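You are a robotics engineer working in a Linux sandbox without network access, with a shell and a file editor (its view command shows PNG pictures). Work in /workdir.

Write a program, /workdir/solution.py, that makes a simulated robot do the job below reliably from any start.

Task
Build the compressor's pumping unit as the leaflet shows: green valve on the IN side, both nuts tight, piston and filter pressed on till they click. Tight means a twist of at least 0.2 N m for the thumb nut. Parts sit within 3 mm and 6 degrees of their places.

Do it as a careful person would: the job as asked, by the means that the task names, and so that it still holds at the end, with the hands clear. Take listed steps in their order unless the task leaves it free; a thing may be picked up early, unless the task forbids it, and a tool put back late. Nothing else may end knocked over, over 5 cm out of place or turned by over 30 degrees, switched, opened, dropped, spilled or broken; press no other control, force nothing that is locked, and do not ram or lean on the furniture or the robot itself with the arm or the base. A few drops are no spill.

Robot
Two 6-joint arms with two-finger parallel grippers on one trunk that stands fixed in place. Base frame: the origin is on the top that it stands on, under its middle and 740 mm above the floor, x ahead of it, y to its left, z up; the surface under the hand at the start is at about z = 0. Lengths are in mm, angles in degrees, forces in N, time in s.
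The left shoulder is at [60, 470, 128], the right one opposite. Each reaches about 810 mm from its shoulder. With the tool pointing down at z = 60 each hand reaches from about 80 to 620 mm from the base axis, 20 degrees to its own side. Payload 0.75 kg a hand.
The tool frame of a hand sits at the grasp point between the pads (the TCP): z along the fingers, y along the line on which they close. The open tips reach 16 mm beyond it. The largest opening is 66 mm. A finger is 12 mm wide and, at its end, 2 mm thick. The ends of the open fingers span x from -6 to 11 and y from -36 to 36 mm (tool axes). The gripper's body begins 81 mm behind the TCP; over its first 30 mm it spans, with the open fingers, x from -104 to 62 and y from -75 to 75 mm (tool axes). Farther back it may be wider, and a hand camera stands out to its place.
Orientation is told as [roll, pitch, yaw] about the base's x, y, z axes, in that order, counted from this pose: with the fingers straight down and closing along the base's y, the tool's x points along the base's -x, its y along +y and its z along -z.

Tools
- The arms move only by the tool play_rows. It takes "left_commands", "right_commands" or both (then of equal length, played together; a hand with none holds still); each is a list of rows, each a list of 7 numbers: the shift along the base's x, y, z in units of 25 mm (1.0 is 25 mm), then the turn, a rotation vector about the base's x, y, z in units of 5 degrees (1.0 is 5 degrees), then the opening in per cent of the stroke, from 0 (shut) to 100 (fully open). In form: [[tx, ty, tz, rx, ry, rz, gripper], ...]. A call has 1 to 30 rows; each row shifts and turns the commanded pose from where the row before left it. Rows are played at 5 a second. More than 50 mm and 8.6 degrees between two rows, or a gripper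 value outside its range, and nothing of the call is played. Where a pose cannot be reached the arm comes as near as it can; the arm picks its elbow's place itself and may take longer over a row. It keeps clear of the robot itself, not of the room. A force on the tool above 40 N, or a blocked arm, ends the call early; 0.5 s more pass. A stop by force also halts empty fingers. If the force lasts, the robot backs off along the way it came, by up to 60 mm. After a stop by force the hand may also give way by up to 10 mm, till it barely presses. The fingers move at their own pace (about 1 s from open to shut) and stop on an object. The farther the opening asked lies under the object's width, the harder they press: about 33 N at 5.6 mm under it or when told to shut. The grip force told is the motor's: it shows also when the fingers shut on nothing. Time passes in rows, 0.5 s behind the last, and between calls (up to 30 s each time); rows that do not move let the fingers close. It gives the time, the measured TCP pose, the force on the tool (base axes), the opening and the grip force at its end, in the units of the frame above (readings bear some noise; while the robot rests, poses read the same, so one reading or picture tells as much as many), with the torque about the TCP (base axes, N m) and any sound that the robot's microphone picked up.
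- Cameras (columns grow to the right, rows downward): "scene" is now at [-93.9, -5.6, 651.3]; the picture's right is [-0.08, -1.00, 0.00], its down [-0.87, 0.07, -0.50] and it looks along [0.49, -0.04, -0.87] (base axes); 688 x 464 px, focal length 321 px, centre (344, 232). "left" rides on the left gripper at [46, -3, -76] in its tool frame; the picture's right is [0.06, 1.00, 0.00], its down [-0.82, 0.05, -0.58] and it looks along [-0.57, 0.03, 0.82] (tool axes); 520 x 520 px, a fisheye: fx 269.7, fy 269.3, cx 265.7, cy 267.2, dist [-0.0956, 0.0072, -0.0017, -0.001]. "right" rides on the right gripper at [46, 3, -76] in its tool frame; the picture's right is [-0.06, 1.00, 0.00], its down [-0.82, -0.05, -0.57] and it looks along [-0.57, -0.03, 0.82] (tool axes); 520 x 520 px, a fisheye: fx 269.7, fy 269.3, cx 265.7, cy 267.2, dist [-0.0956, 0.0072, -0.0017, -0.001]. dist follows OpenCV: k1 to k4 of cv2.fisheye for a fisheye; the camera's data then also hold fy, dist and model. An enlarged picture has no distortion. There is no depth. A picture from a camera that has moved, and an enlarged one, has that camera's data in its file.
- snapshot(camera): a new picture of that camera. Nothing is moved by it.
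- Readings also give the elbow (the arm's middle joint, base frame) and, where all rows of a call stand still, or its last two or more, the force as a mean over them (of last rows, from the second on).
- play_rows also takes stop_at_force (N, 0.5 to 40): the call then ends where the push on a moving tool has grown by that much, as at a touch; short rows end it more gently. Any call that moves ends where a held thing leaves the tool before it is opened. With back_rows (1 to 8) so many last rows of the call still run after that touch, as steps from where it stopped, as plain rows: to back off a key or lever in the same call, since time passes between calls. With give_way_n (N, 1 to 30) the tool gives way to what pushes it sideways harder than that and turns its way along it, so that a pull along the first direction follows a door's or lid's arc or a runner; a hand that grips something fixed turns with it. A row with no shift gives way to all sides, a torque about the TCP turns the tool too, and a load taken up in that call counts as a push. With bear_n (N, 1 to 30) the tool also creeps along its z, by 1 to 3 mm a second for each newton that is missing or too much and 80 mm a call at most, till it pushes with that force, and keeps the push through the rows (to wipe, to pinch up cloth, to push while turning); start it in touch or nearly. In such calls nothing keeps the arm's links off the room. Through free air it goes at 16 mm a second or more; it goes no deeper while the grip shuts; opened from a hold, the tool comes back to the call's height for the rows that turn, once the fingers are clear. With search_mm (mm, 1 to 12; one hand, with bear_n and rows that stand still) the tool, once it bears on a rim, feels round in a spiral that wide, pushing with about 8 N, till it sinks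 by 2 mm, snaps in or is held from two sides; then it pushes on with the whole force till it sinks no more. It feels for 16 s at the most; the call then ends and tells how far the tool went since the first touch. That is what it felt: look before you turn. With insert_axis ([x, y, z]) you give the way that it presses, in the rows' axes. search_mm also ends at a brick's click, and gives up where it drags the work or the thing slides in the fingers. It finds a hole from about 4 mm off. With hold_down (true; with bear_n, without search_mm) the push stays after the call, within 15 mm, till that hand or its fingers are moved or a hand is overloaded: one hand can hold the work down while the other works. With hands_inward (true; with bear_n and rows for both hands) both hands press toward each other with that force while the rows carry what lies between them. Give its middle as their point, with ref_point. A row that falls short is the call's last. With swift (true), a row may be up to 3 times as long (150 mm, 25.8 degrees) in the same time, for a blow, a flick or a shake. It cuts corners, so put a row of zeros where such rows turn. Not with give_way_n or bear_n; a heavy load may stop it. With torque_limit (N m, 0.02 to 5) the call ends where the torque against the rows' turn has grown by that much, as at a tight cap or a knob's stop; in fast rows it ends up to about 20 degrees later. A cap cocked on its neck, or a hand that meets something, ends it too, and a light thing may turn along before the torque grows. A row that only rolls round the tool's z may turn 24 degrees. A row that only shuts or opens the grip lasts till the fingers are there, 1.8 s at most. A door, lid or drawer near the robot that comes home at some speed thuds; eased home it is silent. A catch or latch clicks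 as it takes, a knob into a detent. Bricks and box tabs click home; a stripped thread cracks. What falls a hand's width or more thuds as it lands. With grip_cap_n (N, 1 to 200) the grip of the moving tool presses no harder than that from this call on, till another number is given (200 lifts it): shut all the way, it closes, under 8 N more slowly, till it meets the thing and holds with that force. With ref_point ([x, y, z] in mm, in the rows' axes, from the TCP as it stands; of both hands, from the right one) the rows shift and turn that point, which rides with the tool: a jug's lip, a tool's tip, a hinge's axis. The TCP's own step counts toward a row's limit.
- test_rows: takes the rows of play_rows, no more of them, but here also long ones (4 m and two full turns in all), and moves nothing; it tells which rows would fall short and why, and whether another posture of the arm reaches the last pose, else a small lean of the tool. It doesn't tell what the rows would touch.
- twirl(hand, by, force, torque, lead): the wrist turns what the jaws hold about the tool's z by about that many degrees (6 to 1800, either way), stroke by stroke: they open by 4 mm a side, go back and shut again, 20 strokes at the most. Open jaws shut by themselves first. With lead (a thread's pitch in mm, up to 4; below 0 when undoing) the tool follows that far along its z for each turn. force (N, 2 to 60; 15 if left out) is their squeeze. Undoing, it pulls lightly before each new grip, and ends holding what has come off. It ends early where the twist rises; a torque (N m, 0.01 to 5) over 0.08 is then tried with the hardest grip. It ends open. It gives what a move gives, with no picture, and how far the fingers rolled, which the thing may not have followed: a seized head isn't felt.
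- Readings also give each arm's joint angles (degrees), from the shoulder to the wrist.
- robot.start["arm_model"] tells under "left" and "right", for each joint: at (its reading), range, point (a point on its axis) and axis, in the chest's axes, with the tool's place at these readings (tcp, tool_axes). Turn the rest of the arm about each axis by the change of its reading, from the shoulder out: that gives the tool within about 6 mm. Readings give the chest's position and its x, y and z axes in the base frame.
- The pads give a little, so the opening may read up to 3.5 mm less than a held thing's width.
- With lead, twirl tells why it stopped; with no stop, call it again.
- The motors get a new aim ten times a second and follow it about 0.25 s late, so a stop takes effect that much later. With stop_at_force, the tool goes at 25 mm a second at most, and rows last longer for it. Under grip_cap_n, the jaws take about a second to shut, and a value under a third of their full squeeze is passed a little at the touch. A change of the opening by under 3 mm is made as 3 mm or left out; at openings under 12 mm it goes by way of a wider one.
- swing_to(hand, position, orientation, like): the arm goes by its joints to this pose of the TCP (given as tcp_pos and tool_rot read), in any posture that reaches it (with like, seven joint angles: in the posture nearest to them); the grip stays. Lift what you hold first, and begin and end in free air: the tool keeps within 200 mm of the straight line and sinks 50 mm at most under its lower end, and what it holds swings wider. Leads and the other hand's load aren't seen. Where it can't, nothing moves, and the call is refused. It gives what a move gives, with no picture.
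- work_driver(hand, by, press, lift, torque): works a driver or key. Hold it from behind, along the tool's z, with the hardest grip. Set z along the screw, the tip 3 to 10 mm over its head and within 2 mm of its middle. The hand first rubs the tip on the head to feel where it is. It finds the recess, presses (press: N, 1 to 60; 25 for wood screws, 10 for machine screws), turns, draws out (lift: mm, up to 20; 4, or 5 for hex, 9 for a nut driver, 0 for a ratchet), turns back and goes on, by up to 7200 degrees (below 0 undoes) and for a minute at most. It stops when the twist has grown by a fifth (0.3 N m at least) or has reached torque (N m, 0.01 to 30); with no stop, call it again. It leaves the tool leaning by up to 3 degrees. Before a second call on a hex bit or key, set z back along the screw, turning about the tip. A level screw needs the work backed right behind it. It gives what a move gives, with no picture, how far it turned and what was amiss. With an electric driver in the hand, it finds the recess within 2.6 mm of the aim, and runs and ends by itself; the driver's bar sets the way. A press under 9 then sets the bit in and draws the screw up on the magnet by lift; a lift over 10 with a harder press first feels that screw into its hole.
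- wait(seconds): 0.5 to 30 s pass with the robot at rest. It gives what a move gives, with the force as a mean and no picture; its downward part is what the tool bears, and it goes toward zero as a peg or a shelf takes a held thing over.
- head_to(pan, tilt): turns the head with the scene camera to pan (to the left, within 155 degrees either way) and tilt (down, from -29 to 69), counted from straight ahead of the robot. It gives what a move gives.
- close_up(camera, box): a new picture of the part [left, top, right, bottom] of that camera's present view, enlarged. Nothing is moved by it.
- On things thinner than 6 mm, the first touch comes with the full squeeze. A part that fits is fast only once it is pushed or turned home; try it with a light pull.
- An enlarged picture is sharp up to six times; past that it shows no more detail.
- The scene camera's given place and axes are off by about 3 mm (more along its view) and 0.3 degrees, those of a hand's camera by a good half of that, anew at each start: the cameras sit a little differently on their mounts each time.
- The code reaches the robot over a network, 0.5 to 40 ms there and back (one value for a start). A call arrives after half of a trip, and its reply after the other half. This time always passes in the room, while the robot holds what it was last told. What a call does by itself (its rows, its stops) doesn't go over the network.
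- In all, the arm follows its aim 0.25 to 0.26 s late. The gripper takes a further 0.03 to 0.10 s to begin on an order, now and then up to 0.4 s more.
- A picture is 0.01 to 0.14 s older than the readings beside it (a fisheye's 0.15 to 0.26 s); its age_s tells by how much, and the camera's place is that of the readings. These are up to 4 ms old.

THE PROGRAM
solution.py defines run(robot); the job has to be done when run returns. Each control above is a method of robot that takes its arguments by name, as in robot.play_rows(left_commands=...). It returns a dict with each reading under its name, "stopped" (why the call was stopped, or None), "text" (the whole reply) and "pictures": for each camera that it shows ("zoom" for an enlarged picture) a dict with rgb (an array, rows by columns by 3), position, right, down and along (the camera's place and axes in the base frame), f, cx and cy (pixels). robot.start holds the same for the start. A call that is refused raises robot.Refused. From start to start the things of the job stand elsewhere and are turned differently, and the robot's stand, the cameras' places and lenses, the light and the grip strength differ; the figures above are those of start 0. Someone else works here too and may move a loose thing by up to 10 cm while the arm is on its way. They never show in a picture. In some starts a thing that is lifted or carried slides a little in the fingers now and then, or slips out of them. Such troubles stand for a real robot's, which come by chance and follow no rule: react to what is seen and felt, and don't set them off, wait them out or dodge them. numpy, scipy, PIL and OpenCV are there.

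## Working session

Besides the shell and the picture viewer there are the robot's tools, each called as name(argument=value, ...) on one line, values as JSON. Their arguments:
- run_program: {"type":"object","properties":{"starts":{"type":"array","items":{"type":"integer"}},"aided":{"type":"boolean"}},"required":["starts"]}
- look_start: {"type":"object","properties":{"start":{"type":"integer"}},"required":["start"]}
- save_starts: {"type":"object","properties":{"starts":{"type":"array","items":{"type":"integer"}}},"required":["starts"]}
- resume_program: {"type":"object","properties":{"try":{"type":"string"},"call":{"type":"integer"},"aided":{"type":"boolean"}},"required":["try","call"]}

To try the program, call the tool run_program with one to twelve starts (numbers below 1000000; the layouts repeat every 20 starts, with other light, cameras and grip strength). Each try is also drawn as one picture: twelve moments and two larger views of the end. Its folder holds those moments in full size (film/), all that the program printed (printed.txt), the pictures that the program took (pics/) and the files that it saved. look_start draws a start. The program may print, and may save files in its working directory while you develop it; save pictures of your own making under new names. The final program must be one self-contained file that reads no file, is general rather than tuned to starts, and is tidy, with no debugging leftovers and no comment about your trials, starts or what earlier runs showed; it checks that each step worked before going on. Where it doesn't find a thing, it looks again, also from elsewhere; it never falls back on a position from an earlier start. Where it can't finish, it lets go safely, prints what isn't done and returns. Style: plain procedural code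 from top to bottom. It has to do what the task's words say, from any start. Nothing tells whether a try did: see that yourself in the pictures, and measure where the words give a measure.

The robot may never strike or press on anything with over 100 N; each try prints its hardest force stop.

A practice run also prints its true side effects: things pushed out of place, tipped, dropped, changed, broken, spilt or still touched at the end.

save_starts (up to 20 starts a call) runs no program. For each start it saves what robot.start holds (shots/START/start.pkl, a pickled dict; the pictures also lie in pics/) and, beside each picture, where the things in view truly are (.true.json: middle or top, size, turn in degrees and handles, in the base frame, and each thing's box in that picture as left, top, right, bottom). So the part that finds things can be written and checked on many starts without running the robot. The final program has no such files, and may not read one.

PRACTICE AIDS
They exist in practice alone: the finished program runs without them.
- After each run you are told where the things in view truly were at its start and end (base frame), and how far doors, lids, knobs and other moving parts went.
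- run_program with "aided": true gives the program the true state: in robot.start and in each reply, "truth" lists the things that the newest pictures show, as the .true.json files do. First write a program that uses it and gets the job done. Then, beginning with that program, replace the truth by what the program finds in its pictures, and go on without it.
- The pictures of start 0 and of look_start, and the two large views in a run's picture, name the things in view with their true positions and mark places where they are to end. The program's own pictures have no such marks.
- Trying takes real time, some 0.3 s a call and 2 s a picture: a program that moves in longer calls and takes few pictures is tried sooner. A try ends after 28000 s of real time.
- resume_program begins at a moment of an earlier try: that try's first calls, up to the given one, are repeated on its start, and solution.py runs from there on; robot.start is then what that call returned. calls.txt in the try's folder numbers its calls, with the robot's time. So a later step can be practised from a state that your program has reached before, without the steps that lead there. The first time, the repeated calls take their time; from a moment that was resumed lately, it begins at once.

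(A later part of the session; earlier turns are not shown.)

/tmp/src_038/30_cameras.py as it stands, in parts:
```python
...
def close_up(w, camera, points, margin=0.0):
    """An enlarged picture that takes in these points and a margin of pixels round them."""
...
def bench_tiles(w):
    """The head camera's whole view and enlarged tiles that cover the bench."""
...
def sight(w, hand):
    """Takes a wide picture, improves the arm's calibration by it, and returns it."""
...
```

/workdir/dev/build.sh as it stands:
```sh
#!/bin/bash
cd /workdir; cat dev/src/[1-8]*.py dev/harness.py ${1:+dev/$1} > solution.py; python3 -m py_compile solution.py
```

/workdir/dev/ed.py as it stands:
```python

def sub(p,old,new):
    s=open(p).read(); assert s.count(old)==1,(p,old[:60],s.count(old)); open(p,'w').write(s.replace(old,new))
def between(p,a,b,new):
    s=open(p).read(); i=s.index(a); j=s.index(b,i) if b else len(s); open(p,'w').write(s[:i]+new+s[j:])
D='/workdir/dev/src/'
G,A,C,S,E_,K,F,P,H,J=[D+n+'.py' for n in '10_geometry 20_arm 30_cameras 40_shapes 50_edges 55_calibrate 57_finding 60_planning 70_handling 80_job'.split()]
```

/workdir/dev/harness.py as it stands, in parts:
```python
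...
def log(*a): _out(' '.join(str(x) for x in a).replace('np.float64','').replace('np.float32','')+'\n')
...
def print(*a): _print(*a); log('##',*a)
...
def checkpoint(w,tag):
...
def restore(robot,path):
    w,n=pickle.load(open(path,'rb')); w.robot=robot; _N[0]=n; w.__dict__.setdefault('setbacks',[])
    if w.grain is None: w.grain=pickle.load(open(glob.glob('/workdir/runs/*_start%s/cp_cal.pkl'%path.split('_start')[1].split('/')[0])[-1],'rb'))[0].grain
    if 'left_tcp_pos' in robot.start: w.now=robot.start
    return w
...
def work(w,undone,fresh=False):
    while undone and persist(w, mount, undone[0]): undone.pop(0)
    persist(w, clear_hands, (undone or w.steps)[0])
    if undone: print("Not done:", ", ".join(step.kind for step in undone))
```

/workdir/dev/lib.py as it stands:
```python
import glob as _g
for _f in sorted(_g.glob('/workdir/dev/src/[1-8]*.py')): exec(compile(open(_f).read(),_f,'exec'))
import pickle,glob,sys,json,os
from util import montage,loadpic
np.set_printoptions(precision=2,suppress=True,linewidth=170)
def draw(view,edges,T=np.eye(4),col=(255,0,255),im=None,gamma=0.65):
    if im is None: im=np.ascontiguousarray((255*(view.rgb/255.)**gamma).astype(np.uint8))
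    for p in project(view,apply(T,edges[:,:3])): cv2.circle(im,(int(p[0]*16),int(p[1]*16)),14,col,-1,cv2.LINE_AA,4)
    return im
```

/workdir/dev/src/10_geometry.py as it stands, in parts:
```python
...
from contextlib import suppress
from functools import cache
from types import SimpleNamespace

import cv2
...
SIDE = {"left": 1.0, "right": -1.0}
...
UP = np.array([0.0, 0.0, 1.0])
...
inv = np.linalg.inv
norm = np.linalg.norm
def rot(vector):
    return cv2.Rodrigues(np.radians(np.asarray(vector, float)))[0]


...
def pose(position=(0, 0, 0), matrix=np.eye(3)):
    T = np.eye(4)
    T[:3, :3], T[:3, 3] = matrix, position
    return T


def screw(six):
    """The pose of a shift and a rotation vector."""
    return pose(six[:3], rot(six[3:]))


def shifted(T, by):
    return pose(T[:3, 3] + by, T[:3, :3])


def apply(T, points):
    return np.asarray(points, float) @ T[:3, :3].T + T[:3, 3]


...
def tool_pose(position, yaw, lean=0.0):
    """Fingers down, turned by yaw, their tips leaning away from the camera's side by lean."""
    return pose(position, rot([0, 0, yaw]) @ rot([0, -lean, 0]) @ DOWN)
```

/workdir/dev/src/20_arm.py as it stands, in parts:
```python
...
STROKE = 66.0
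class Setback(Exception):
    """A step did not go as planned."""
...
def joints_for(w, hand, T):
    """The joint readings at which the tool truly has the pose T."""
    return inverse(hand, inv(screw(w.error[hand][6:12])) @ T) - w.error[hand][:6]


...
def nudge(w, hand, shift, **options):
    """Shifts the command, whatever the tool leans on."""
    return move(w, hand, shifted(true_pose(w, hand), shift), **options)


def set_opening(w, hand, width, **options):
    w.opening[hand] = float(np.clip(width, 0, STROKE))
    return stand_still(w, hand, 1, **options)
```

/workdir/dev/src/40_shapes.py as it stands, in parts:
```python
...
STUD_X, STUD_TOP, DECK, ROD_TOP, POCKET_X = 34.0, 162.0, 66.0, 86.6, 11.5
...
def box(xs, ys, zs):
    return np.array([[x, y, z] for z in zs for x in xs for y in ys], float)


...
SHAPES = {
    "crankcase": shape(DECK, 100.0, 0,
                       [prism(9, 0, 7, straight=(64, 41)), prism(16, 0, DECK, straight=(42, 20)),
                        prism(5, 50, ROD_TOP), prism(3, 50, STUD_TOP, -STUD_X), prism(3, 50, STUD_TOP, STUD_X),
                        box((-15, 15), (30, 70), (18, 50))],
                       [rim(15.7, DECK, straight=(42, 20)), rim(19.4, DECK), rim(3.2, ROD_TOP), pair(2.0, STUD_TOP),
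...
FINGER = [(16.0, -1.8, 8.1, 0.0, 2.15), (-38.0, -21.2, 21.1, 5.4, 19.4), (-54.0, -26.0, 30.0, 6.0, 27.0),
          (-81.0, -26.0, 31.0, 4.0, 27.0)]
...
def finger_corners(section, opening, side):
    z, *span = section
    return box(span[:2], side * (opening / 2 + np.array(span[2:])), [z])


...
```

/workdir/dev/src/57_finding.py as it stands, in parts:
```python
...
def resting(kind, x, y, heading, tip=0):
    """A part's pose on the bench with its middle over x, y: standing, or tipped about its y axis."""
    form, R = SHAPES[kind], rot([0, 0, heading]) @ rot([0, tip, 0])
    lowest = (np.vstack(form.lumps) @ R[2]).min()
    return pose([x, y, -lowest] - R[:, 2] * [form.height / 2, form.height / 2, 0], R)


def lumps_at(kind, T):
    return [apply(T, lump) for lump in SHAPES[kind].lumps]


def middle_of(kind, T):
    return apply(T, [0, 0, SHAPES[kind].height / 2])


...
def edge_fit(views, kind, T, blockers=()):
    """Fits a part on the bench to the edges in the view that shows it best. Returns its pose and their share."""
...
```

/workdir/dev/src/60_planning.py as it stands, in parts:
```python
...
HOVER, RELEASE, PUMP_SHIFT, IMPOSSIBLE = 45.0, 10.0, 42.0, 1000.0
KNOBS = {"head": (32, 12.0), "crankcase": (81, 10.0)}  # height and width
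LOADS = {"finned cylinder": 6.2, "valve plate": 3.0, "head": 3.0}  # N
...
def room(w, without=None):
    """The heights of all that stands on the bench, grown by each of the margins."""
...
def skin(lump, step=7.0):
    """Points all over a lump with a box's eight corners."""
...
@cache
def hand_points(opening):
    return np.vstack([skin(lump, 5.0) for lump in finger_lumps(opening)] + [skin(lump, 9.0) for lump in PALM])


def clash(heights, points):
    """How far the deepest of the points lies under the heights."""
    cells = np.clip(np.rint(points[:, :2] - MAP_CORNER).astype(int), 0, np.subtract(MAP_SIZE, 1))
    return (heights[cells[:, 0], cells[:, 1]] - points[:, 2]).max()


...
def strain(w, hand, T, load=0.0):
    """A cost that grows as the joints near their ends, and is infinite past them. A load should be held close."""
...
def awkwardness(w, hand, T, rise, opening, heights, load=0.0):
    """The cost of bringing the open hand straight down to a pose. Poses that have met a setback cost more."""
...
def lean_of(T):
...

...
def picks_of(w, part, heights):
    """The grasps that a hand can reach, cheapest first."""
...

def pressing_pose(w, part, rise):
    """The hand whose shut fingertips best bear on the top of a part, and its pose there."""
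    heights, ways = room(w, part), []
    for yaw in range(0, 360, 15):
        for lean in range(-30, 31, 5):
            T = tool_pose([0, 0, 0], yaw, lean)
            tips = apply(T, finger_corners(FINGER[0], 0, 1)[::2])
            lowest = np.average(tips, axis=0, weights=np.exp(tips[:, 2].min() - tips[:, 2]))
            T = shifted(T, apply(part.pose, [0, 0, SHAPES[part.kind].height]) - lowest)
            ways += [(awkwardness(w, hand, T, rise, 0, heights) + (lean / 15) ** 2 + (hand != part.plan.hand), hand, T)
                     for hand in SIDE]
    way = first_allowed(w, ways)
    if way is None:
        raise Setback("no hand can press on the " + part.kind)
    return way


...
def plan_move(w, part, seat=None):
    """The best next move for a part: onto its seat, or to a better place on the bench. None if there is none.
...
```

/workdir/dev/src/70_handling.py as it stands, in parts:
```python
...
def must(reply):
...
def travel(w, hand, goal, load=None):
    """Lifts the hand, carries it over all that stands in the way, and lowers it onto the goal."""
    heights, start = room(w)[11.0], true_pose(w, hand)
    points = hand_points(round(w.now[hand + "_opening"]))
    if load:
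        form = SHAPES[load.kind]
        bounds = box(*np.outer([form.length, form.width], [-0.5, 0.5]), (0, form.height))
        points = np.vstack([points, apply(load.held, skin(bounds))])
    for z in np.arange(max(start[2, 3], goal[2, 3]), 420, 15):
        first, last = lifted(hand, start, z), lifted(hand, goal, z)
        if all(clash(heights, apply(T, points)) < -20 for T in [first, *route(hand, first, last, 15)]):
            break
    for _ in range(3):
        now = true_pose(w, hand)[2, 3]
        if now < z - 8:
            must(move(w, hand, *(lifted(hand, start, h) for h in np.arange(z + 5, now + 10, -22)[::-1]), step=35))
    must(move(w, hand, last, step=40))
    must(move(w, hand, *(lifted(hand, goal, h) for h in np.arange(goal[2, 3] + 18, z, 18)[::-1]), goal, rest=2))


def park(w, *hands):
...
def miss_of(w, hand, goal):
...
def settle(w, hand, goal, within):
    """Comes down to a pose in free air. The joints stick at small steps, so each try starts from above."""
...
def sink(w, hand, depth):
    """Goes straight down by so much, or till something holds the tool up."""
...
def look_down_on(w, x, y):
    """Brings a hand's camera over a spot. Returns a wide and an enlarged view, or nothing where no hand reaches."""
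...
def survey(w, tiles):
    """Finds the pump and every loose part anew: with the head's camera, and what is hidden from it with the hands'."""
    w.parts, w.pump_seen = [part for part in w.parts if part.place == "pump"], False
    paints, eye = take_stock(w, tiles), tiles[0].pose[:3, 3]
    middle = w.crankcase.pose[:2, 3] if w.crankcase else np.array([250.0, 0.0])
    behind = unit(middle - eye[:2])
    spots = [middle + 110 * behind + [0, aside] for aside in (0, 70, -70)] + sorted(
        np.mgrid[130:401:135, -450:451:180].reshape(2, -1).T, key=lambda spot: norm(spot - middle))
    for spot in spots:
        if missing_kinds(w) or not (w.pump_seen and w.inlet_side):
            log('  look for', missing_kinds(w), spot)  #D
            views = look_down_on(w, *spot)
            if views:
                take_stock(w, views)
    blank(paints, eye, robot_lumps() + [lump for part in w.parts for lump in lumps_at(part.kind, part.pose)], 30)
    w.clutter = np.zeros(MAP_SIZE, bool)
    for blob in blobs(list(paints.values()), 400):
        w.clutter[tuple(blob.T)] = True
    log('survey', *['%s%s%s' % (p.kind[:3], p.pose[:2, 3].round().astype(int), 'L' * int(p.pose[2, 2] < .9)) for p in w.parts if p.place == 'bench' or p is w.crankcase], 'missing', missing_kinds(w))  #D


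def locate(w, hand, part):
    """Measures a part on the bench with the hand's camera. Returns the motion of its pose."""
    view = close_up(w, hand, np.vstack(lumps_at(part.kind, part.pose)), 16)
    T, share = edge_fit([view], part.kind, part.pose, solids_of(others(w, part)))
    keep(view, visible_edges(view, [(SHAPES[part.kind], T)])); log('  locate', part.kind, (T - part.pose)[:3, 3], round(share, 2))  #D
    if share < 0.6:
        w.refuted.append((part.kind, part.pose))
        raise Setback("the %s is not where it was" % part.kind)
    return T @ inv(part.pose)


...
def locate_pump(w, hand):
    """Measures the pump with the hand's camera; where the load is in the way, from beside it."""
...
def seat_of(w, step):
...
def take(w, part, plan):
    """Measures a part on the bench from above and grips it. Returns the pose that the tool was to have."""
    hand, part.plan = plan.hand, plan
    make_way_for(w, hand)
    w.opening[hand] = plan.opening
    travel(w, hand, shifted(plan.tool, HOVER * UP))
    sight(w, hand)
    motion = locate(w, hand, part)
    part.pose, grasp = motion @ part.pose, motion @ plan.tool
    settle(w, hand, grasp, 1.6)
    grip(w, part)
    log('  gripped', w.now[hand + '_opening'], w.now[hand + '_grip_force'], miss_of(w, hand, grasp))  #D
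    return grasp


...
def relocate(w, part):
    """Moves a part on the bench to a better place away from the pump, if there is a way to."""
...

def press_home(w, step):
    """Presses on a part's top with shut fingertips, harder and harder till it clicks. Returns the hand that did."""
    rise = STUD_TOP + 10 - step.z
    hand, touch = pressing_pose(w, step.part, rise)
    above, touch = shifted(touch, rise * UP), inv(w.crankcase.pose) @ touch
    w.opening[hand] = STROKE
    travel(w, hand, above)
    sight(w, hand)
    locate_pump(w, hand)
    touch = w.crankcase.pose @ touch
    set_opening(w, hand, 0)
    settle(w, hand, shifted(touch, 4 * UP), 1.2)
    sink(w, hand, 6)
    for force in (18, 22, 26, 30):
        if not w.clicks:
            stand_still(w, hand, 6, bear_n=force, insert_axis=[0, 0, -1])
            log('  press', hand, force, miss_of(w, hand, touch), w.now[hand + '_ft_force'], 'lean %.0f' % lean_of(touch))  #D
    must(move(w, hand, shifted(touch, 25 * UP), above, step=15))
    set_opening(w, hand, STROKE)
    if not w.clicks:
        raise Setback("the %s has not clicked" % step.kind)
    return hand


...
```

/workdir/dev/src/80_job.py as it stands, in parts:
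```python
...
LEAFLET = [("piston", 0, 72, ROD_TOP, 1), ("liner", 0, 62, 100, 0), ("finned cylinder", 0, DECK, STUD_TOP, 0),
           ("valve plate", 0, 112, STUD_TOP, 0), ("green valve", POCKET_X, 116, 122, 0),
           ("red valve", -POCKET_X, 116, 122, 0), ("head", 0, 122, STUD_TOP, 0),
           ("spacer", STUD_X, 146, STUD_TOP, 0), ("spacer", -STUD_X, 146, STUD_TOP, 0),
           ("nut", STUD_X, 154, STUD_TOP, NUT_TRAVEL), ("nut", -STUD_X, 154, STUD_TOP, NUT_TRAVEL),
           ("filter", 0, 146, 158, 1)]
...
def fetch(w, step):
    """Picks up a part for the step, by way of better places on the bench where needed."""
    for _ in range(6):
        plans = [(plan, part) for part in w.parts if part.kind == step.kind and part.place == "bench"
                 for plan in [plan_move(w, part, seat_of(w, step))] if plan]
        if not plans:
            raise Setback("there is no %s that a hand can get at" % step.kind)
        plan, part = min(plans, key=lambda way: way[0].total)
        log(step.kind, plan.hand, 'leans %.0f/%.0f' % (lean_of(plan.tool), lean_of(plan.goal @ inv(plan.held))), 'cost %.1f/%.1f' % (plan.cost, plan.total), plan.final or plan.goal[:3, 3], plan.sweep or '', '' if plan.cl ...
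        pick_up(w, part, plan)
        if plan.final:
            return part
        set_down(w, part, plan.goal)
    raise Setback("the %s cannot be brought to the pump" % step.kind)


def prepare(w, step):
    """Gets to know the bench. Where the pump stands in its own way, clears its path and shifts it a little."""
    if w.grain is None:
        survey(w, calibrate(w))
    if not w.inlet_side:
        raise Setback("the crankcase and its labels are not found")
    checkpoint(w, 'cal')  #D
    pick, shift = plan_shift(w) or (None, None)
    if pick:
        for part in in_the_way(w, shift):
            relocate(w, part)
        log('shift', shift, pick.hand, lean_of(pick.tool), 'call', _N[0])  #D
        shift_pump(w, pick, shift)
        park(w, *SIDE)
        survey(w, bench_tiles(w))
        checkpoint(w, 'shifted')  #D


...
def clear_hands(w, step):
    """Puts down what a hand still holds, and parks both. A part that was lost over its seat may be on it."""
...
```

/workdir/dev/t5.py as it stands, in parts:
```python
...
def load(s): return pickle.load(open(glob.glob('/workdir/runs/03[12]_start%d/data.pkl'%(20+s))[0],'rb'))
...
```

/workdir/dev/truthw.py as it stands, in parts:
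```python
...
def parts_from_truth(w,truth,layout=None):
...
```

```bash
cd /workdir/dev; cat > tfar.py <<'E'
from lib import *
w,n=pickle.load(open('/workdir/runs/052_start64/cp_shifted.pkl','rb')); w.setbacks=[]
p=[p for p in w.parts if p.kind=='piston'][0]; p.pose[:2,3]=[-53,335]
H=room(w,p); print(len(picks_of(w,p,H)), w.error['left'][:6])
rows=[]
for yaw in range(0,360,5):
  for lean in range(-55,75,5):
    for roll in (0,):
      T=tool_pose([-53,335,18],yaw,lean); q=joints_for(w,'left',T)
      if q[0]<76.2:
        pts=apply(T,hand_points(42)); d=np.hypot(pts[:,0]-60,pts[:,1]-470); 
        rows.append((clash(H[1.5],pts),yaw,lean,q,strain(w,'left',T),d[pts[:,2]<47].min(), d[pts[:,2]<70].min(),d.min()))
for r in sorted(rows,key=lambda r:r[0])[:14]: print('%.0f yaw %d lean %d'%r[:3],r[3].round(),np.round(r[4:],1))
print('upright-most'); 
for r in sorted(rows,key=lambda r:-r[5])[:8]: print('%.0f yaw %d lean %d'%r[:3],r[3].round(),np.round(r[4:],1))
E
python3 tfar.py
```

```text
0 [ 0.63  0.08 -0.2  -2.55  1.38 -1.97]
22 yaw 350 lean -50 [ 76.   0. 159.  57.  59.  23.] [  inf 105.8  77.6  77.6]
26 yaw 170 lean 50 [  76.    0.  159.   57.   59. -157.] [ inf 77.7 77.6 77.6]
29 yaw 345 lean -55 [ 75.   7. 156.  55.  63.  18.] [ 0.8 85.  84.7 84.6]
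29 yaw 350 lean -55 [ 73.   6. 159.  58.  62.  18.] [ 0.  77.6 77.6 77.6]
31 yaw 355 lean -50 [ 74.  -1. 162.  60.  57.  23.] [  0.5 100.6  69.4  69.4]
33 yaw 165 lean 55 [  75.    7.  156.   55.   63. -162.] [ 1.5 84.8 84.6 84.6]
33 yaw 170 lean 55 [  73.    6.  159.   58.   62. -162.] [ 0.8 77.6 77.6 77.6]
34 yaw 175 lean 50 [  74.   -1.  162.   60.   57. -157.] [ 1.  71.5 69.3 69.3]
37 yaw 355 lean -55 [ 71.   4. 161.  61.  60.  17.] [ 0.  70.5 69.3 69.3]
40 yaw 155 lean 65 [  76.   18.  149.   50.   72. -168.] [ inf 99.8 97.  96.3]
41 yaw 160 lean 60 [  75.   13.  153.   52.   68. -165.] [ 1.7 92.2 90.6 90.5]
41 yaw 165 lean 60 [  72.   12.  155.   55.   66. -166.] [ 1.  84.7 84.7 84.6]
41 yaw 170 lean 60 [  70.   11.  158.   58.   65. -167.] [ 1.1 77.6 77.6 77.6]
43 yaw 175 lean 55 [  71.    4.  161.   61.   60. -163.] [ 0.8 69.4 69.3 69.3]
upright-most
80 yaw 115 lean -50 [-179.    2.  157.  -49.   60.  -19.] [  0.  111.5  84.5  84.5]
80 yaw 310 lean 65 [-180.   19.  147.  -43.   73.  171.] [  1.3 108.1 103.9 102.8]
89 yaw 310 lean 70 [-179.   23.  146.  -43.   76.  174.] [  inf 107.7 105.4 104.3]
22 yaw 350 lean -50 [ 76.   0. 159.  57.  59.  23.] [  inf 105.8  77.6  77.6]
80 yaw 110 lean -50 [-178.    0.  160.  -52.   59.  -19.] [  0.  105.6  77.4  77.4]
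68 yaw 105 lean -45 [-180.   -6.  163.  -54.   54.  -26.] [  0.1 103.4  70.4  69.1]
47 yaw 285 lean 45 [-180.   -6.  163.  -54.   54.  154.] [  0.5 101.2  69.2  69.1]
31 yaw 355 lean -50 [ 74.  -1. 162.  60.  57.  23.] [  0.5 100.6  69.4  69.4]
```

```bash
cd /workdir/dev; cat > mc2.py <<'E'
from lib import *
exec(open('truthw.py').read())
L=pickle.load(open('layouts.pkl','rb')); rng=np.random.default_rng(int(sys.argv[1])); bad=0; N=int(sys.argv[2]); tot=0
def touch(w,part,heights):
    best=np.inf,
    for along in (0,) if SHAPES[part.kind].round else (0,-11.5,11.5,-34,34):
      for yaw in range(0,360,15):
        for lean in range(-55,61,5):
            T = tool_pose([0, 0, 0], yaw, lean)
            tips = apply(T, finger_corners(FINGER[0], 0, 1)[::2])
            lowest = np.average(tips, axis=0, weights=np.exp(tips[:, 2].min() - tips[:, 2]))
            T = shifted(T, apply(part.pose, [along, 0, SHAPES[part.kind].height]) - lowest)
            for hand in SIDE: best=min(best,(awkwardness(w, hand, T, 30, 0, heights)+(lean/40)**2+abs(along)/20,along,yaw,lean))
    return best
for n in range(N):
    s=int(rng.integers(20)); w=SimpleNamespace(setbacks=[],error={h:np.zeros(18) for h in SIDE}); parts_from_truth(w,L[s],s)
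    order=[k for k,*_ in LEAFLET]; i=int(rng.choice([0,0,1,2,2,3,3,4,5,6,7,9,11])); k=order[i]
    part=[p for p in w.parts if p.kind==k][0]
    w.parts=[p for p in w.parts if p is part or p.kind not in order[:i] or p.kind==k]
    p0=part.pose.copy()
    if 200<p0[0,3]<400 and SHAPES[k].round: tot+=1; continue
    heights=room(w,part)
    for _ in range(50):
        a=rng.uniform(0,2*np.pi); T=shifted(p0,rng.uniform(60,100)*np.array([np.cos(a),np.sin(a),0]))
        T=resting(k,*middle_of(k,T)[:2],0)@pose() if 0 else T
        P=np.vstack(lumps_at(k,T)); 
        if clash(heights[8.0],np.vstack([P,T[:3,3]])*[1,1,0]+[0,0,1])<=0 and P[:,0].min()>-100: break
    else: continue
    tot+=1; part.pose=T; picks=picks_of(w,part,heights)
    if not picks or picks[0].cost>12: bad+=1; print(s,k,p0[:2,3].astype(int),'->',T[:2,3].astype(int),'cost %.0f'%picks[0].cost if picks else 'NONE','touch',np.round(touch(w,part,heights),1),flush=True)
print(bad,'of',tot)
E
(timeout 500 python3 mc2.py 1 300 > /tmp/a.txt &  timeout 500 python3 mc2.py 2 300 > /tmp/b.txt; wait); cat /tmp/a.txt /tmp/b.txt
```

```text
19 finned cylinder [-16 222] -> [-32 317] NONE touch [  1.6   0.  345.  -50. ]
11 finned cylinder [464  52] -> [475  -7] cost 19 touch [ 0.4  0.  45.  20. ]
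11 finned cylinder [464  52] -> [489 -44] cost 15 touch [ 0.3  0.  45.  20. ]
18 finned cylinder [ 93 185] -> [ 81 124] NONE touch [  0.4   0.    0.  -25. ]
19 finned cylinder [-16 222] -> [-54 305] NONE touch [  1.7   0.    0.  -50. ]
18 finned cylinder [ 93 185] -> [ 15 203] NONE touch [  0.8   0.   15.  -35. ]
6 of 300
12 finned cylinder [ 34 152] -> [-48 167] NONE touch [  3.2 -11.5 195.   60. ]
16 filter [   6 -159] -> [ -57 -132] NONE touch [inf]
4 spacer [ 22 123] -> [-52 115] NONE touch [inf]
16 valve plate [ 47 313] -> [-16 253] NONE touch [  1.1   0.   15.  -40. ]
11 finned cylinder [464  52] -> [462  -8] cost 16 touch [ 0.3  0.  45.  20. ]
16 valve plate [ 47 313] -> [-27 250] NONE touch [  1.3   0.   15.  -45. ]
16 filter [   6 -159] -> [ -55 -165] NONE touch [inf]
18 finned cylinder [ 93 185] -> [ 13 178] NONE touch [  1.   0.  15. -40.]
18 finned cylinder [ 93 185] -> [ 52 128] NONE touch [  0.7   0.   15.  -30. ]
15 valve plate [ 66 139] -> [  3 157] NONE touch [  1.3   0.   15.  -45. ]
10 of 300
```

```bash
cd /workdir; python3 - <<'E'
exec(open('/workdir/dev/ed.py').read())
between(P,'def pressing_pose(w, part, rise):','    way = first_allowed','''def pressing_pose(w, part, rise, alongs, steepest, favoured=None):
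    """The hand whose shut fingertips best bear on a part's top, at one of these points along it, and its pose there."""
    heights, ways = room(w, part), []
    for along, yaw, lean in product(alongs, range(0, 360, 15), range(-steepest, steepest + 1, 5)):
        T = tool_pose([0, 0, 0], yaw, lean)
        tips = apply(T, finger_corners(FINGER[0], 0, 1)[::2])
        lowest = np.average(tips, axis=0, weights=np.exp(tips[:, 2].min() - tips[:, 2]))
        T = shifted(T, apply(part.pose, [along, 0, SHAPES[part.kind].height]) - lowest)
        ways += [(awkwardness(w, hand, T, rise, 0, heights) + (2 * lean / steepest) ** 2 + (hand != favoured), hand, T)
                 for hand in SIDE]
''')
sub(G,'from functools import cache\n','from functools import cache\nfrom itertools import product\n')
between(H,'def press_home(w, step):','    for force in','''def bear_on(w, hand, touch):
    """Brings the shut fingertips down onto something."""
    set_opening(w, hand, 0)
    settle(w, hand, shifted(touch, 4 * UP), 1.2)
    sink(w, hand, 6)


def draw_out(w, part):
    """Draws a block that no hand can grip toward the open bench, with the fingertips in one of its stud holes."""
    hand, touch = pressing_pose(w, part, HOVER, (-STUD_X, STUD_X), 60)
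    heights, outline = room(w, part)[3.0], apply(part.pose, outline_of(part.kind))
    shift = min((shift for far, angle in product((0, 25, 50), range(0, 360, 15))
                 for shift in [rot([0, 0, angle]) @ [far, 0, 0]]
                 if not far or clash(heights, outline + shift) <= 0 and strain(w, hand, shifted(touch, shift)) < np.inf),
                key=lambda shift: norm((part.pose[:3, 3] + shift)[:2] - OPEN_BENCH))
    log('draw out', part.kind, hand, round(lean_of(touch)), touch[:3, 3], shift)  #D
    w.opening[hand] = STROKE
    travel(w, hand, shifted(touch, HOVER * UP))
    sight(w, hand)
    bear_on(w, hand, locate(w, hand, part) @ touch)
    must(nudge(w, hand, shift, step=4))
    log('  drawn', w.now[hand + '_ft_force'], miss_of(w, hand, shifted(touch, shift)))  #D
    must(nudge(w, hand, (HOVER + 10) * UP, step=10))


def press_home(w, step):
    """Presses on a part's top with shut fingertips, harder and harder till it clicks. Returns the hand that did."""
    rise = STUD_TOP + 10 - step.z
    hand, touch = pressing_pose(w, step.part, rise, [0], 30, step.part.plan.hand)
    above, touch = shifted(touch, rise * UP), inv(w.crankcase.pose) @ touch
    w.opening[hand] = STROKE
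    travel(w, hand, above)
    sight(w, hand)
    locate_pump(w, hand)
    touch = w.crankcase.pose @ touch
    bear_on(w, hand, touch)
''')
sub(H,'''        form = SHAPES[load.kind]
        bounds = box(*np.outer([form.length, form.width], [-0.5, 0.5]), (0, form.height))
        points = np.vstack([points, apply(load.held, skin(bounds))])
''','''        points = np.vstack([points, apply(load.held, outline_of(load.kind))])
''')
sub(P,'''@cache
def hand_points''','''def outline_of(kind):
    form = SHAPES[kind]
    return skin(box(*np.outer([form.length, form.width], [-0.5, 0.5]), (0, form.height)))


@cache
def hand_points''')
sub(P,'KNOBS = {','OPEN_BENCH = np.array([280.0, 0.0])\nKNOBS = {')
sub(H,'else np.array([250.0, 0.0])','else OPEN_BENCH')
between(J,'        plans = [(plan, part)','        plan, part = min(','''        loose = [part for part in w.parts if part.kind == step.kind and part.place == "bench"]
        plans = [(plan, part) for part in loose for plan in [plan_move(w, part, seat_of(w, step))] if plan]
        if not plans:
            if loose and not SHAPES[step.kind].round:
                draw_out(w, loose[0])
            raise Setback("there is no %s that a hand can grip" % step.kind)
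''')
E
sed -n 150,172p runs/063_start116/calls.txt | tr '\n' ';'; ls runs/063_start116/*.pkl
```

```text
150 270.1 s test_rows;151 273.2 s play_rows;152 276.2 s play_rows;153 276.2 s snapshot;154 276.9 s close_up;155 277.7 s play_rows;156 280.7 s play_rows;157 283.2 s play_rows;158 284.3 s play_rows;159 284.3 s snapshot;160 284.4 s close_up;161 284.4 s close_up;162 284.4 s close_up;163 284.4 s close_up;164 284.4 s close_up;165 284.4 s close_up;166 288.7 s test_rows;167 293.1 s play_rows;168 294.8 s play_rows;169 294.8 s snapshot;170 295.8 s close_up;171 298.4 s play_rows;172 299.8 s play_rows;runs/063_start116/cp_0.pkl
runs/063_start116/cp_1.pkl
runs/063_start116/cp_2.pkl
runs/063_start116/cp_cal.pkl
```

```bash
cd /workdir; python3 - <<'E'
exec(open('/workdir/dev/ed.py').read())
between(H,'    heights, outline = room(w, part)[3.0]',"    log('draw out'",'''    heights, outline = room(w, part)[3.0], apply(part.pose, outline_of(part.kind)) + 2 * UP
    shifts = [rot([0, 0, angle]) @ [far, 0, 0] for far in (25, 50) for angle in range(0, 360, 15)]
    shifts = [shift for shift in shifts
              if clash(heights, outline + shift) < 0 and strain(w, hand, shifted(touch, shift)) < np.inf]
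    shift = min(shifts, key=lambda shift: norm((part.pose[:3, 3] + shift)[:2] - OPEN_BENCH))
''')
E
cat > dev/expH.py <<'E'
def run(robot):
    w=restore(robot,'/workdir/runs/063_start116/cp_2.pkl')
    survey(w,bench_tiles(w))
    work(w,w.steps[3:4])
E
dev/build.sh expH.py
```

```text
(no output)
```

resume_program(try="063_start116", call=165)

```text
start 116: the program ran to its end; ended at 506 s after 152 calls; force stops 0; side effects: none; picture: runs/069_start116/film.png
truly, at the start (base frame, mm): cylinder liner middle [323.0, 9.0, 25.0], turned 162.0 degrees; finned cylinder middle [251.0, 224.0, 23.0], turned -154.0 degrees; valve plate middle [47.0, 313.0, 5.0], turned -65.0 degrees; inlet valve middle [295.0, -266.0, 10.0], turned 86.0 degrees; outlet valve middle [245.0, -187.0, 10.0], turned 111.0 degrees; cylinder head middle [178.0, -221.0, 18.0], turned 87.0 degrees; black spacer middle [71.0, -181.0, 4.0], turned -67.0 degrees; black spacer middle [267.0, -19.0, 4.0], turned 127.0 degrees; piston middle [157.0, 229.0, 14.0], turned 172.0 degrees; thumb nut middle [151.0, -374.0, 7.0], turned 149.0 degrees; thumb nut middle [-48.0, -273.0, 7.0], turned -54.0 degrees; intake filter middle [2.0, -138.0, 15.0], turned -78.0 degrees; regulator bonnet middle [255.0, 620.0, 32.0], turned -90.0 degrees; pressure gauge middle [140.0, 623.0, 43.0], turned -90.0 degrees; pump crankcase middle [180.0, -20.0, 81.0], turned -90.0 degrees; valve plunger middle [230.0, 750.0, 25.0], turned -90.0 degrees
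truly, at the end (base frame, mm): cylinder liner middle [169.0, -17.0, 87.0], turned -139.0 degrees; finned cylinder middle [169.0, -17.0, 89.0], turned 90.0 degrees; valve plate middle [170.0, -17.0, 117.0], turned 90.0 degrees; inlet valve middle [295.0, -266.0, 10.0], turned 86.0 degrees; outlet valve middle [245.0, -187.0, 10.0], turned 111.0 degrees; cylinder head middle [178.0, -221.0, 18.0], turned 87.0 degrees; black spacer middle [71.0, -181.0, 4.0], turned -67.0 degrees; black spacer middle [267.0, -19.0, 4.0], turned 127.0 degrees; piston middle [169.0, -18.0, 86.0], turned 128.0 degrees; thumb nut middle [151.0, -374.0, 7.0], turned 149.0 degrees; thumb nut middle [-48.0, -273.0, 7.0], turned -54.0 degrees; intake filter middle [2.0, -138.0, 15.0], turned -78.0 degrees; regulator bonnet middle [255.0, 620.0, 32.0], turned -90.0 degrees; pressure gauge middle [140.0, 623.0, 43.0], turned -90.0 degrees; wooden stand middle [140.0, 675.0, 11.0], turned -90.0 degrees; blue coupler middle [140.0, 727.0, 34.0], turned -90.0 degrees
Trouble with the valve plate: there is no valve plate that a hand can grip
Trouble with the valve plate: there is no valve plate that a hand can grip
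Trouble with the valve plate: there is no valve plate that a hand can grip
```

```bash
cd /workdir; cut -c1-150 runs/069_start116/log.txt | head -50
```

```text
  look for ['spacer'] [282.6 -22.1]
survey cra[173 -15] nut[ 157 -371] nut[ -42 -271] spa[  75 -179] gre[ 301 -263] hea[ 183 -218] red[ 250 -185] fil[  12 -158]L val[-32 257] spa[271 -16
draw out valve plate left -45 [ -8.6 228.1  23. ] [ 35.4 -35.4   0. ]
[0]  locate valve plate [0.6 0.3 0. ] 0.9
  settle [-0.1  1.6 10.9] [-0.8  0.1  0.7]
  sink 8>6.8 left -0.8 [0.7, 0.3, 6.0]
  drawn [-4.9, 6.0, 6.7] [-4.4  0.2 -1.6]
## Trouble with the valve plate: there is no valve plate that a hand can grip
  look for ['spacer'] [282.7 -22.1]
survey cra[173 -15] nut[ 157 -371] nut[ -42 -271] spa[  75 -179] gre[ 301 -263] val[ -4 221] hea[ 183 -218] red[ 250 -185] fil[  12 -158]L spa[271 -16
draw out valve plate left 40 [ 15.7 192.2  27.7] [ 35.4 -35.4   0. ]
[1]  locate valve plate [0.2 0.5 0.7] 0.95
  settle [-0.5  1.1 10. ] [ 0.1 -0.6 -1.1]
  sink 8>6.5 left -0.5 [3.3, 0.9, 8.1]
  drawn [-5.5, 7.7, 6.1] [-4.4 -0.9 -1.8]
## Trouble with the valve plate: there is no valve plate that a hand can grip
  look for ['spacer'] [282.6 -22.1]
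survey cra[173 -15] nut[ 157 -371] nut[ -42 -271] spa[  75 -179] val[ 24 185] gre[ 301 -263] hea[ 183 -218] red[ 250 -185] fil[  12 -158]L spa[271 -16
draw out valve plate left -35 [ 50.9 159.5  24.1] [ 43.3 -25.    0. ]
[2]  locate valve plate [0.7 0.3 0.6] 1.0
  settle [-0.   1.4 11.1] [-2.5 -0.2 -1.2] [ 1.1 -0.2  1.5]
  sink 8>7.8 left -1.8 [0.7, -2.0, 4.0]
  drawn [-5.3, 5.9, 1.5] [-2.2  0.2 -0.6]
## Trouble with the valve plate: there is no valve plate that a hand can grip
  look for ['spacer'] [282.7 -22.1]
survey cra[173 -15] val[ 57 157] nut[ 157 -371] nut[ -42 -271] spa[  75 -179] gre[ 301 -263] hea[ 183 -218] red[ 250 -185] fil[  12 -158]L spa[271 -16
valve plate left leans 45/45 cost 4.9/11.6 [314. -72.   0.]  rough t 415.0 call 244
[3]  locate valve plate [0.4 0.4 0.9] 0.96
  settle [1.2 0.3 8.8] [0.5 0.3 0.5]
  gripped 52.0 29.4 [0.2 0.6 0.1]
[4]  fit valve plate [-0.6 -3.1 -0.1] [0.1 0.3 9. ] [0.42, 0.87] 218
  sink 9>10.3 16>14.4 6>1.9 4>0.2 left 2.2 [-1.3, 3.9, 5.8]
  down at [ 2.  -1.4  1.7] tips were 31.0
valve plate right leans 10/10 cost 0.1/0.6 True   t 461.4 call 268
[5]  locate valve plate [-0.8  0.3  0.9] 0.95
  settle [0.7 0.2 8.7] [-0.9  0.9  0.1]
  gripped 52.0 28.9 [-1.2  0.7 -0.6]
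  aside [38.9 38.9  0. ] 28 5.0
[6]  fit crankcase [ 0.2 -0.6 -0.1] [-0. -0.  0.] [0.9] 73
[7]  fit valve plate [-0.4  0.4 -0. ] [-0.2 -0.  -0.3] [0.94] 217
  settle [ 0.7 -0.2  9.9] [0.1 0.3 1.3]
  sink 9>9.2 16>15.2 16>14.8 16>14.8 3>-0.1 3>-0.0 3>0.0 left 1.4 [-0.7, -2.4, 17.9]
  foot at [-0.3  1.8  1.4]
[8]  seated 0.0 [0.8 0.8 1.3] 0.94 180
== checkpoint 3 call 297 t 498.3
```

```bash
cd /workdir; python3 - <<'E'
exec(open('/workdir/dev/ed.py').read())
sub(H,'key=lambda shift: norm((part.pose[:3, 3] + shift)[:2] - OPEN_BENCH))','key=lambda shift: norm(((part.pose[:3, 3] + shift)[:2] - OPEN_BENCH) * [1, 0.5]))')
sub(H,'''    bear_on(w, hand, locate(w, hand, part) @ touch)
    must(nudge(w, hand, shift, step=4))
''','''    motion = locate(w, hand, part)
    bear_on(w, hand, motion @ touch)
    must(nudge(w, hand, shift, step=4))
    part.pose = shifted(motion @ part.pose, 0.9 * shift)
''')
between(J,'    for _ in range(6):\n        loose','        plan, part = min(','''    for _ in range(8):
        loose = [part for part in w.parts if part.kind == step.kind and part.place == "bench"]
        plans = [(plan, part) for part in loose for plan in [plan_move(w, part, seat_of(w, step))] if plan]
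        if not plans and (not loose or SHAPES[step.kind].round):
            raise Setback("there is no %s that a hand can get at" % step.kind)
        if not plans:
            draw_out(w, loose[0])
            continue
''')
E
grep -E "checkpoint cal|^survey" runs/059_start99/log.txt | head -2 | cut -c1-250
cat > dev/expH.py <<'E'
def run(robot):
    w=restore(robot,'/workdir/runs/059_start99/cp_cal.pkl')
    part=[p for p in w.parts if p.kind=='finned cylinder'][0]
    for _ in range(3):
        try: draw_out(w,part)
        except (Setback,ValueError) as e:
            print(e); park(w,*SIDE); survey(w,bench_tiles(w)); part=[p for p in w.parts if p.kind=='finned cylinder'][0]
    park(w,*SIDE); log(part.pose); survey(w,bench_tiles(w)); log([p for p in w.parts if p.kind=='finned cylinder'][0].pose)
E
dev/build.sh expH.py
```

```text
survey cra[168 -19] nut[ 83 -89] val[286 168] nut[ 268 -310] lin[286 289] spa[303 -86] gre[290  70] spa[ 437 -154] fin[-19 223] red[ 332 -273] hea[  -8 -273] pis[116 234] fil[ 403 -219]L missing []
== checkpoint cal call 34 t 57.5
```

resume_program(try="059_start99", call=34)

```text
start 99: the program ran to its end; ended at 122 s after 47 calls; force stops 0; side effects: none; picture: runs/070_start99/film.png
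truly, at the start (base frame, mm): cylinder liner middle [288.0, 286.0, 25.0], turned -62.0 degrees; finned cylinder middle [-16.0, 222.0, 23.0], turned -126.0 degrees; valve plate middle [289.0, 166.0, 5.0], turned -61.0 degrees; inlet valve middle [291.0, 67.0, 10.0], turned 35.0 degrees; outlet valve middle [333.0, -274.0, 10.0], turned -98.0 degrees; cylinder head middle [-6.0, -273.0, 18.0], turned 128.0 degrees; black spacer middle [304.0, -88.0, 4.0], turned -131.0 degrees; black spacer middle [438.0, -157.0, 4.0], turned 95.0 degrees; piston middle [119.0, 233.0, 14.0], turned 62.0 degrees; thumb nut middle [269.0, -312.0, 7.0], turned -152.0 degrees; thumb nut middle [84.0, -90.0, 7.0], turned -168.0 degrees; intake filter middle [396.0, -241.0, 15.0], turned 69.0 degrees; leaflet middle [487.0, 116.0, 133.0], turned -84.0 degrees; pump crankcase middle [180.0, -20.0, 81.0], turned -90.0 degrees
truly, at the end (base frame, mm): cylinder liner middle [288.0, 286.0, 25.0], turned -62.0 degrees; finned cylinder middle [50.0, 209.0, 23.0], turned 176.0 degrees; valve plate middle [289.0, 166.0, 5.0], turned -61.0 degrees; inlet valve middle [291.0, 67.0, 10.0], turned 35.0 degrees; outlet valve middle [333.0, -274.0, 10.0], turned -98.0 degrees; cylinder head middle [-6.0, -273.0, 18.0], turned 128.0 degrees; black spacer middle [304.0, -88.0, 4.0], turned -131.0 degrees; black spacer middle [438.0, -157.0, 4.0], turned 95.0 degrees; piston middle [119.0, 233.0, 14.0], turned 62.0 degrees; thumb nut middle [269.0, -312.0, 7.0], turned -152.0 degrees; thumb nut middle [84.0, -90.0, 7.0], turned -168.0 degrees; intake filter middle [396.0, -241.0, 15.0], turned 69.0 degrees; regulator bonnet middle [255.0, 620.0, 32.0], turned -90.0 degrees; pressure gauge middle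 [140.0, 623.0, 43.0], turned -90.0 degrees; wooden stand middle [140.0, 675.0, 11.0], turned -90.0 degrees; blue coupler middle [140.0, 727.0, 34.0], turned -90.0 degrees
the finned cylinder is not where it was
```

```bash
cd /workdir; cut -c1-150 runs/070_start99/log.txt | head -50
```

```text
draw out finned cylinder left -35 [  8.1 253.   60.2] [ 48.3 -12.9   0. ]
[0]  locate finned cylinder [0.5 0.1 0.5] 0.99
  settle [-0.9  1.1  9.3] [-0.1 -0.2 -0.4]
  sink 8>5.5 left 0.5 [2.3, 5.7, 14.3]
  drawn [-7.0, 4.8, 8.2] [-6.5 -1.5 -0.9]
draw out finned cylinder left -25 [ 49.9 239.4  61.7] [ 43.3 -25.    0. ]
[1]  locate finned cylinder [-2.9  6.9 -0. ] 0.2
## the finned cylinder is not where it was
survey cra[168 -19] nut[ 83 -89] val[286 169] nut[ 268 -310] lin[286 289] spa[303 -86] fin[ 12 222] spa[ 437 -154] gre[290  70] pis[116 234] hea[  -8 
draw out finned cylinder left -25 [ 48.3 235.5  61.2] [ 43.3 -25.    0. ]
[2]  locate finned cylinder [0.4 0.1 0.1] 1.0
  settle [0.1 1.5 9. ] [0.2 0.3 0.6]
  sink 8>5.6 left 0.4 [2.9, 3.2, 12.4]
  drawn [-5.7, 5.7, 2.7] [-3.7 -1.2 -1.6]
[[  0.9  -0.4   0.   51.3]
 [  0.4   0.9   0.  199.4]
 [ -0.    0.    1.    0.2]
 [  0.    0.    0.    1. ]]
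survey cra[168 -19] nut[ 83 -89] nut[ 268 -310] val[286 169] lin[286 289] fin[ 48 211] spa[303 -86] gre[290  70] spa[ 437 -154] hea[  -8 -273] red[ 33
[[  1.    0.1   0.   47.7]
 [ -0.1   1.   -0.  211.1]
 [ -0.    0.    1.    0.1]
 [  0.    0.    0.    1. ]]
```

```bash
cd /workdir; python3 - <<'E'
exec(open('/workdir/dev/ed.py').read())
sub(H,'''    motion = locate(w, hand, part)
    bear_on(w, hand, motion @ touch)
    must(nudge(w, hand, shift, step=4))
    part.pose = shifted(motion @ part.pose, 0.9 * shift)
''','''    bear_on(w, hand, locate(w, hand, part) @ touch)
    must(nudge(w, hand, shift, step=4))
''')
sub(H,'''def locate(w, hand, part):''','''def look_again(w):
    park(w, *SIDE)
    survey(w, bench_tiles(w))


def locate(w, hand, part):''')
sub(J,'''            draw_out(w, loose[0])
''','''            draw_out(w, loose[0])
            look_again(w)
''')
sub(J,'''        park(w, *SIDE)
        survey(w, bench_tiles(w))
''','''        look_again(w)
''')
sub(J,'''                survey(w, bench_tiles(w))
''','''                look_again(w)
''')
E
cat > dev/expH.py <<'E'
def run(robot):
    w=restore(robot,'/workdir/runs/059_start99/cp_cal.pkl')
    for kind in ('green valve','piston','spacer','liner'):
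      try:
        part=[p for p in w.parts if p.kind==kind and p.pose[2,2]>.9][0]
        part.pose = part.pose @ screw([0, 0, SHAPES[kind].height, 0, 180, 0])
        for _ in range(3):
            if part.pose[2, 2] < 0.9: relocate(w, part)
        views=look_down_on(w,*part.pose[:2,3]); h=views[0].hand
        v=close_up(w,h,np.vstack(lumps_at(kind,part.pose)),16); cv2.imwrite('up_%s.png'%kind[:3],v.rgb[...,::-1])
        log(kind,'share',edge_fit([v],kind,part.pose)[1],edge_fit([v],kind,part.pose@ screw([0, 0, SHAPES[kind].height, 0, 180, 0]))[1])
        pickle.dump((v,part.pose),open('up_%s.pkl'%kind[:3],'wb'))
      except (Setback,ValueError) as e:
        print(e); clear_hands(w,w.steps[0]); look_again(w)
    park(w,*SIDE); tiles=bench_tiles(w); pickle.dump(tiles,open('tiles.pkl','wb')); survey(w,tiles); checkpoint(w,'flipped')
    for p in w.parts: log(p.kind,p.pose[:3,2:].T.ravel(),round(getattr(p,'score',0),2),round(getattr(p,'share',0),2))
E
dev/build.sh expH.py
```

```text
(no output)
```

resume_program(try="059_start99", call=34)

```text
start 99: the program ran to its end; ended at 323 s after 160 calls; force stops 0; side effects: none; picture: runs/071_start99/film.png
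truly, at the start (base frame, mm): cylinder liner middle [288.0, 286.0, 25.0], turned -62.0 degrees; finned cylinder middle [-16.0, 222.0, 23.0], turned -126.0 degrees; valve plate middle [289.0, 166.0, 5.0], turned -61.0 degrees; inlet valve middle [291.0, 67.0, 10.0], turned 35.0 degrees; outlet valve middle [333.0, -274.0, 10.0], turned -98.0 degrees; cylinder head middle [-6.0, -273.0, 18.0], turned 128.0 degrees; black spacer middle [304.0, -88.0, 4.0], turned -131.0 degrees; black spacer middle [438.0, -157.0, 4.0], turned 95.0 degrees; piston middle [119.0, 233.0, 14.0], turned 62.0 degrees; thumb nut middle [269.0, -312.0, 7.0], turned -152.0 degrees; thumb nut middle [84.0, -90.0, 7.0], turned -168.0 degrees; intake filter middle [396.0, -241.0, 15.0], turned 69.0 degrees; leaflet middle [487.0, 116.0, 133.0], turned -84.0 degrees; pump crankcase middle [180.0, -20.0, 81.0], turned -90.0 degrees
truly, at the end (base frame, mm): 
the piston is not where it was
```

```bash
cd /workdir; grep -v -E "settle|sink|gripped" runs/071_start99/log.txt | cut -c1-220 | head -60; python3 - <<'E'
import cv2,glob,numpy as np
ims=[cv2.resize(cv2.imread(f),(400,400)) for f in sorted(glob.glob('/workdir/runs/071_start99/up_*.png'))]
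print(sorted(glob.glob('/workdir/runs/071_start99/up_*.png')))
cv2.imwrite('/tmp/m.png',np.hstack(ims))
E
```

```text
relocate green valve ('left', array([211. , 368.7,   7.9]), (0.0), True, -45)
[0]  locate green valve [-0.2  0.6  0.1] 0.98
[1]  fit green valve [0.5 0.8 0.1] [ 0.3 -0.  -0.1] [0.83, 0.79] 46
  >> 51 play_rows left hand out of reach, approached as fa:row 1 (row 1: the arm would meet the robot's body; short by 3.0 mm and 0.0 degrees)
  >> 52 play_rows left hand out of reach, approached as fa:row 2 (row 2: the arm would meet the robot's body; short by 3.0 mm and 0.0 degrees)
  down at [-0.1 -1.2  6.4] tips were 30.5
relocate green valve ('left', array([206., 324.,   0.]), (1.0), True, -35)
[2]  locate green valve [-3.4 -4.8  0.4] 0.97
[3]  fit green valve [ 0.5  0.5 -1.7] [ 1.9 -1.8 -0.1] [0.98] 102
  down at [-0.7 -2.4 -0. ] tips were 34.3
green valve share 0.9767441860465116 0.9672131147540983
relocate piston ('left', array([ 343. , -131.9,   15.5]), (0.0), True, -45)
[4]  locate piston [0.8 0.1 0.5] 0.89
[5]  fit piston [ 0.1 -0.4 -0.6] [7.3 4.  0.3] [0.98] 150
  down at [-2.7 -0.7  1.7] tips were 49.0
relocate piston ('right', array([ 314., -180.,    0.]), (1.0), True, -35)
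[6]  locate piston [ 3.6  2.2 -0.2] 0.4
## the piston is not where it was
survey cra[168 -19] nut[ 83 -89] val[286 169] nut[ 268 -310] lin[286 289] spa[303 -86] spa[ 437 -154] gre[208 324] hea[  -8 -273] red[ 332 -273] fin[-19 223] fil[ 403 -218]L pis[ 358 -154]L missing []
relocate spacer None
relocate spacer None
relocate spacer None
spacer share 0.9583333333333334 0.9910714285714286
relocate liner ('left', array([278. , 313. ,  18.8]), (0.0), True, -40)
[7]  locate liner [ 0.5  0.1 -0.6] 0.95
[8]  fit liner [-0.   0.8 -2. ] [-1.2  0.  -0. ] [0.97] 103
  down at [ 0.5 -3.9 -3.6] tips were 42.0
relocate liner ('left', array([278., 288.,   0.]), (1.0), True, -35)
[9]  locate liner [-1.1  0.9  0.6] 0.82
[10]  fit liner [ 0.1  0.6 -1.3] [-0.3 -0.   0.1] [0.83, 0.79] 186
  down at [ 2.3 -3.1  0.3] tips were 48.9
liner share 0.9382022471910112 0.9444444444444444
survey cra[168 -19] nut[ 83 -89] nut[ 268 -310] val[286 169] lin[280 284] spa[303 -86] spa[ 437 -154] gre[208 324] red[ 332 -273] hea[  -8 -273] fin[-19 223] fil[ 403 -218]L pis[ 358 -154]L missing []
== checkpoint flipped call 194 t 322.6
crankcase [  0.   -0.    1.  168.1 -18.8   0.3] 0.87 0.92
nut [  0.   -0.    1.   82.6 -88.6  -0. ] 0.94 0.97
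nut [  -0.    -0.     1.   268.3 -309.9   -0. ] 0.93 0.96
valve plate [ -0.   -0.    1.  286.2 168.5   0.3] 0.96 0.92
liner [  0.    0.    1.  280.  284.4  -0.1] 0.92 0.92
spacer [ -0.   -0.    1.  302.8 -86.    0. ] 0.89 0.93
spacer [   0.    -0.     1.   436.7 -154.3    0. ] 0.86 0.94
green valve [  0.   -0.    1.  207.6 323.6   0. ] 0.87 0.9
red valve [  -0.    -0.     1.   332.3 -272.6    0. ] 0.8 0.95
head [  -0.     0.     1.    -7.7 -272.8    0.4] 0.82 0.92
finned cylinder [ -0.   -0.    1.  -19.1 223.3   0.1] 0.8 0.94
filter [  -0.3   -0.9    0.   403.3 -218.4   14.8] 0.72 0.92
piston [  -0.5    0.9    0.   357.7 -154.4   15.5] 0.73 0.97
['/workdir/runs/071_start99/up_gre.png', '/workdir/runs/071_start99/up_lin.png', '/workdir/runs/071_start99/up_spa.png']
```

View /tmp/m.png

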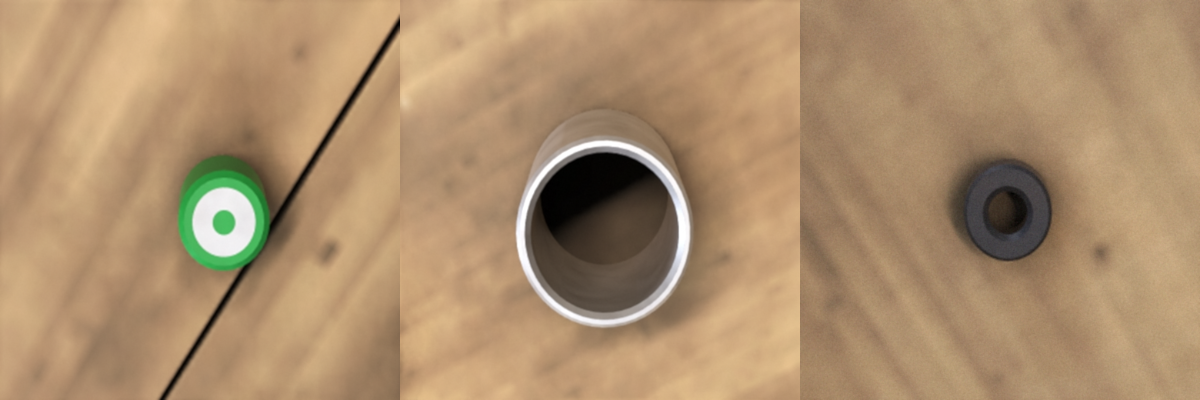

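```bash
cd /workdir; dev/build.sh; python3 -m pyflakes solution.py 2>/dev/null | head
```

```text
(no output)
```

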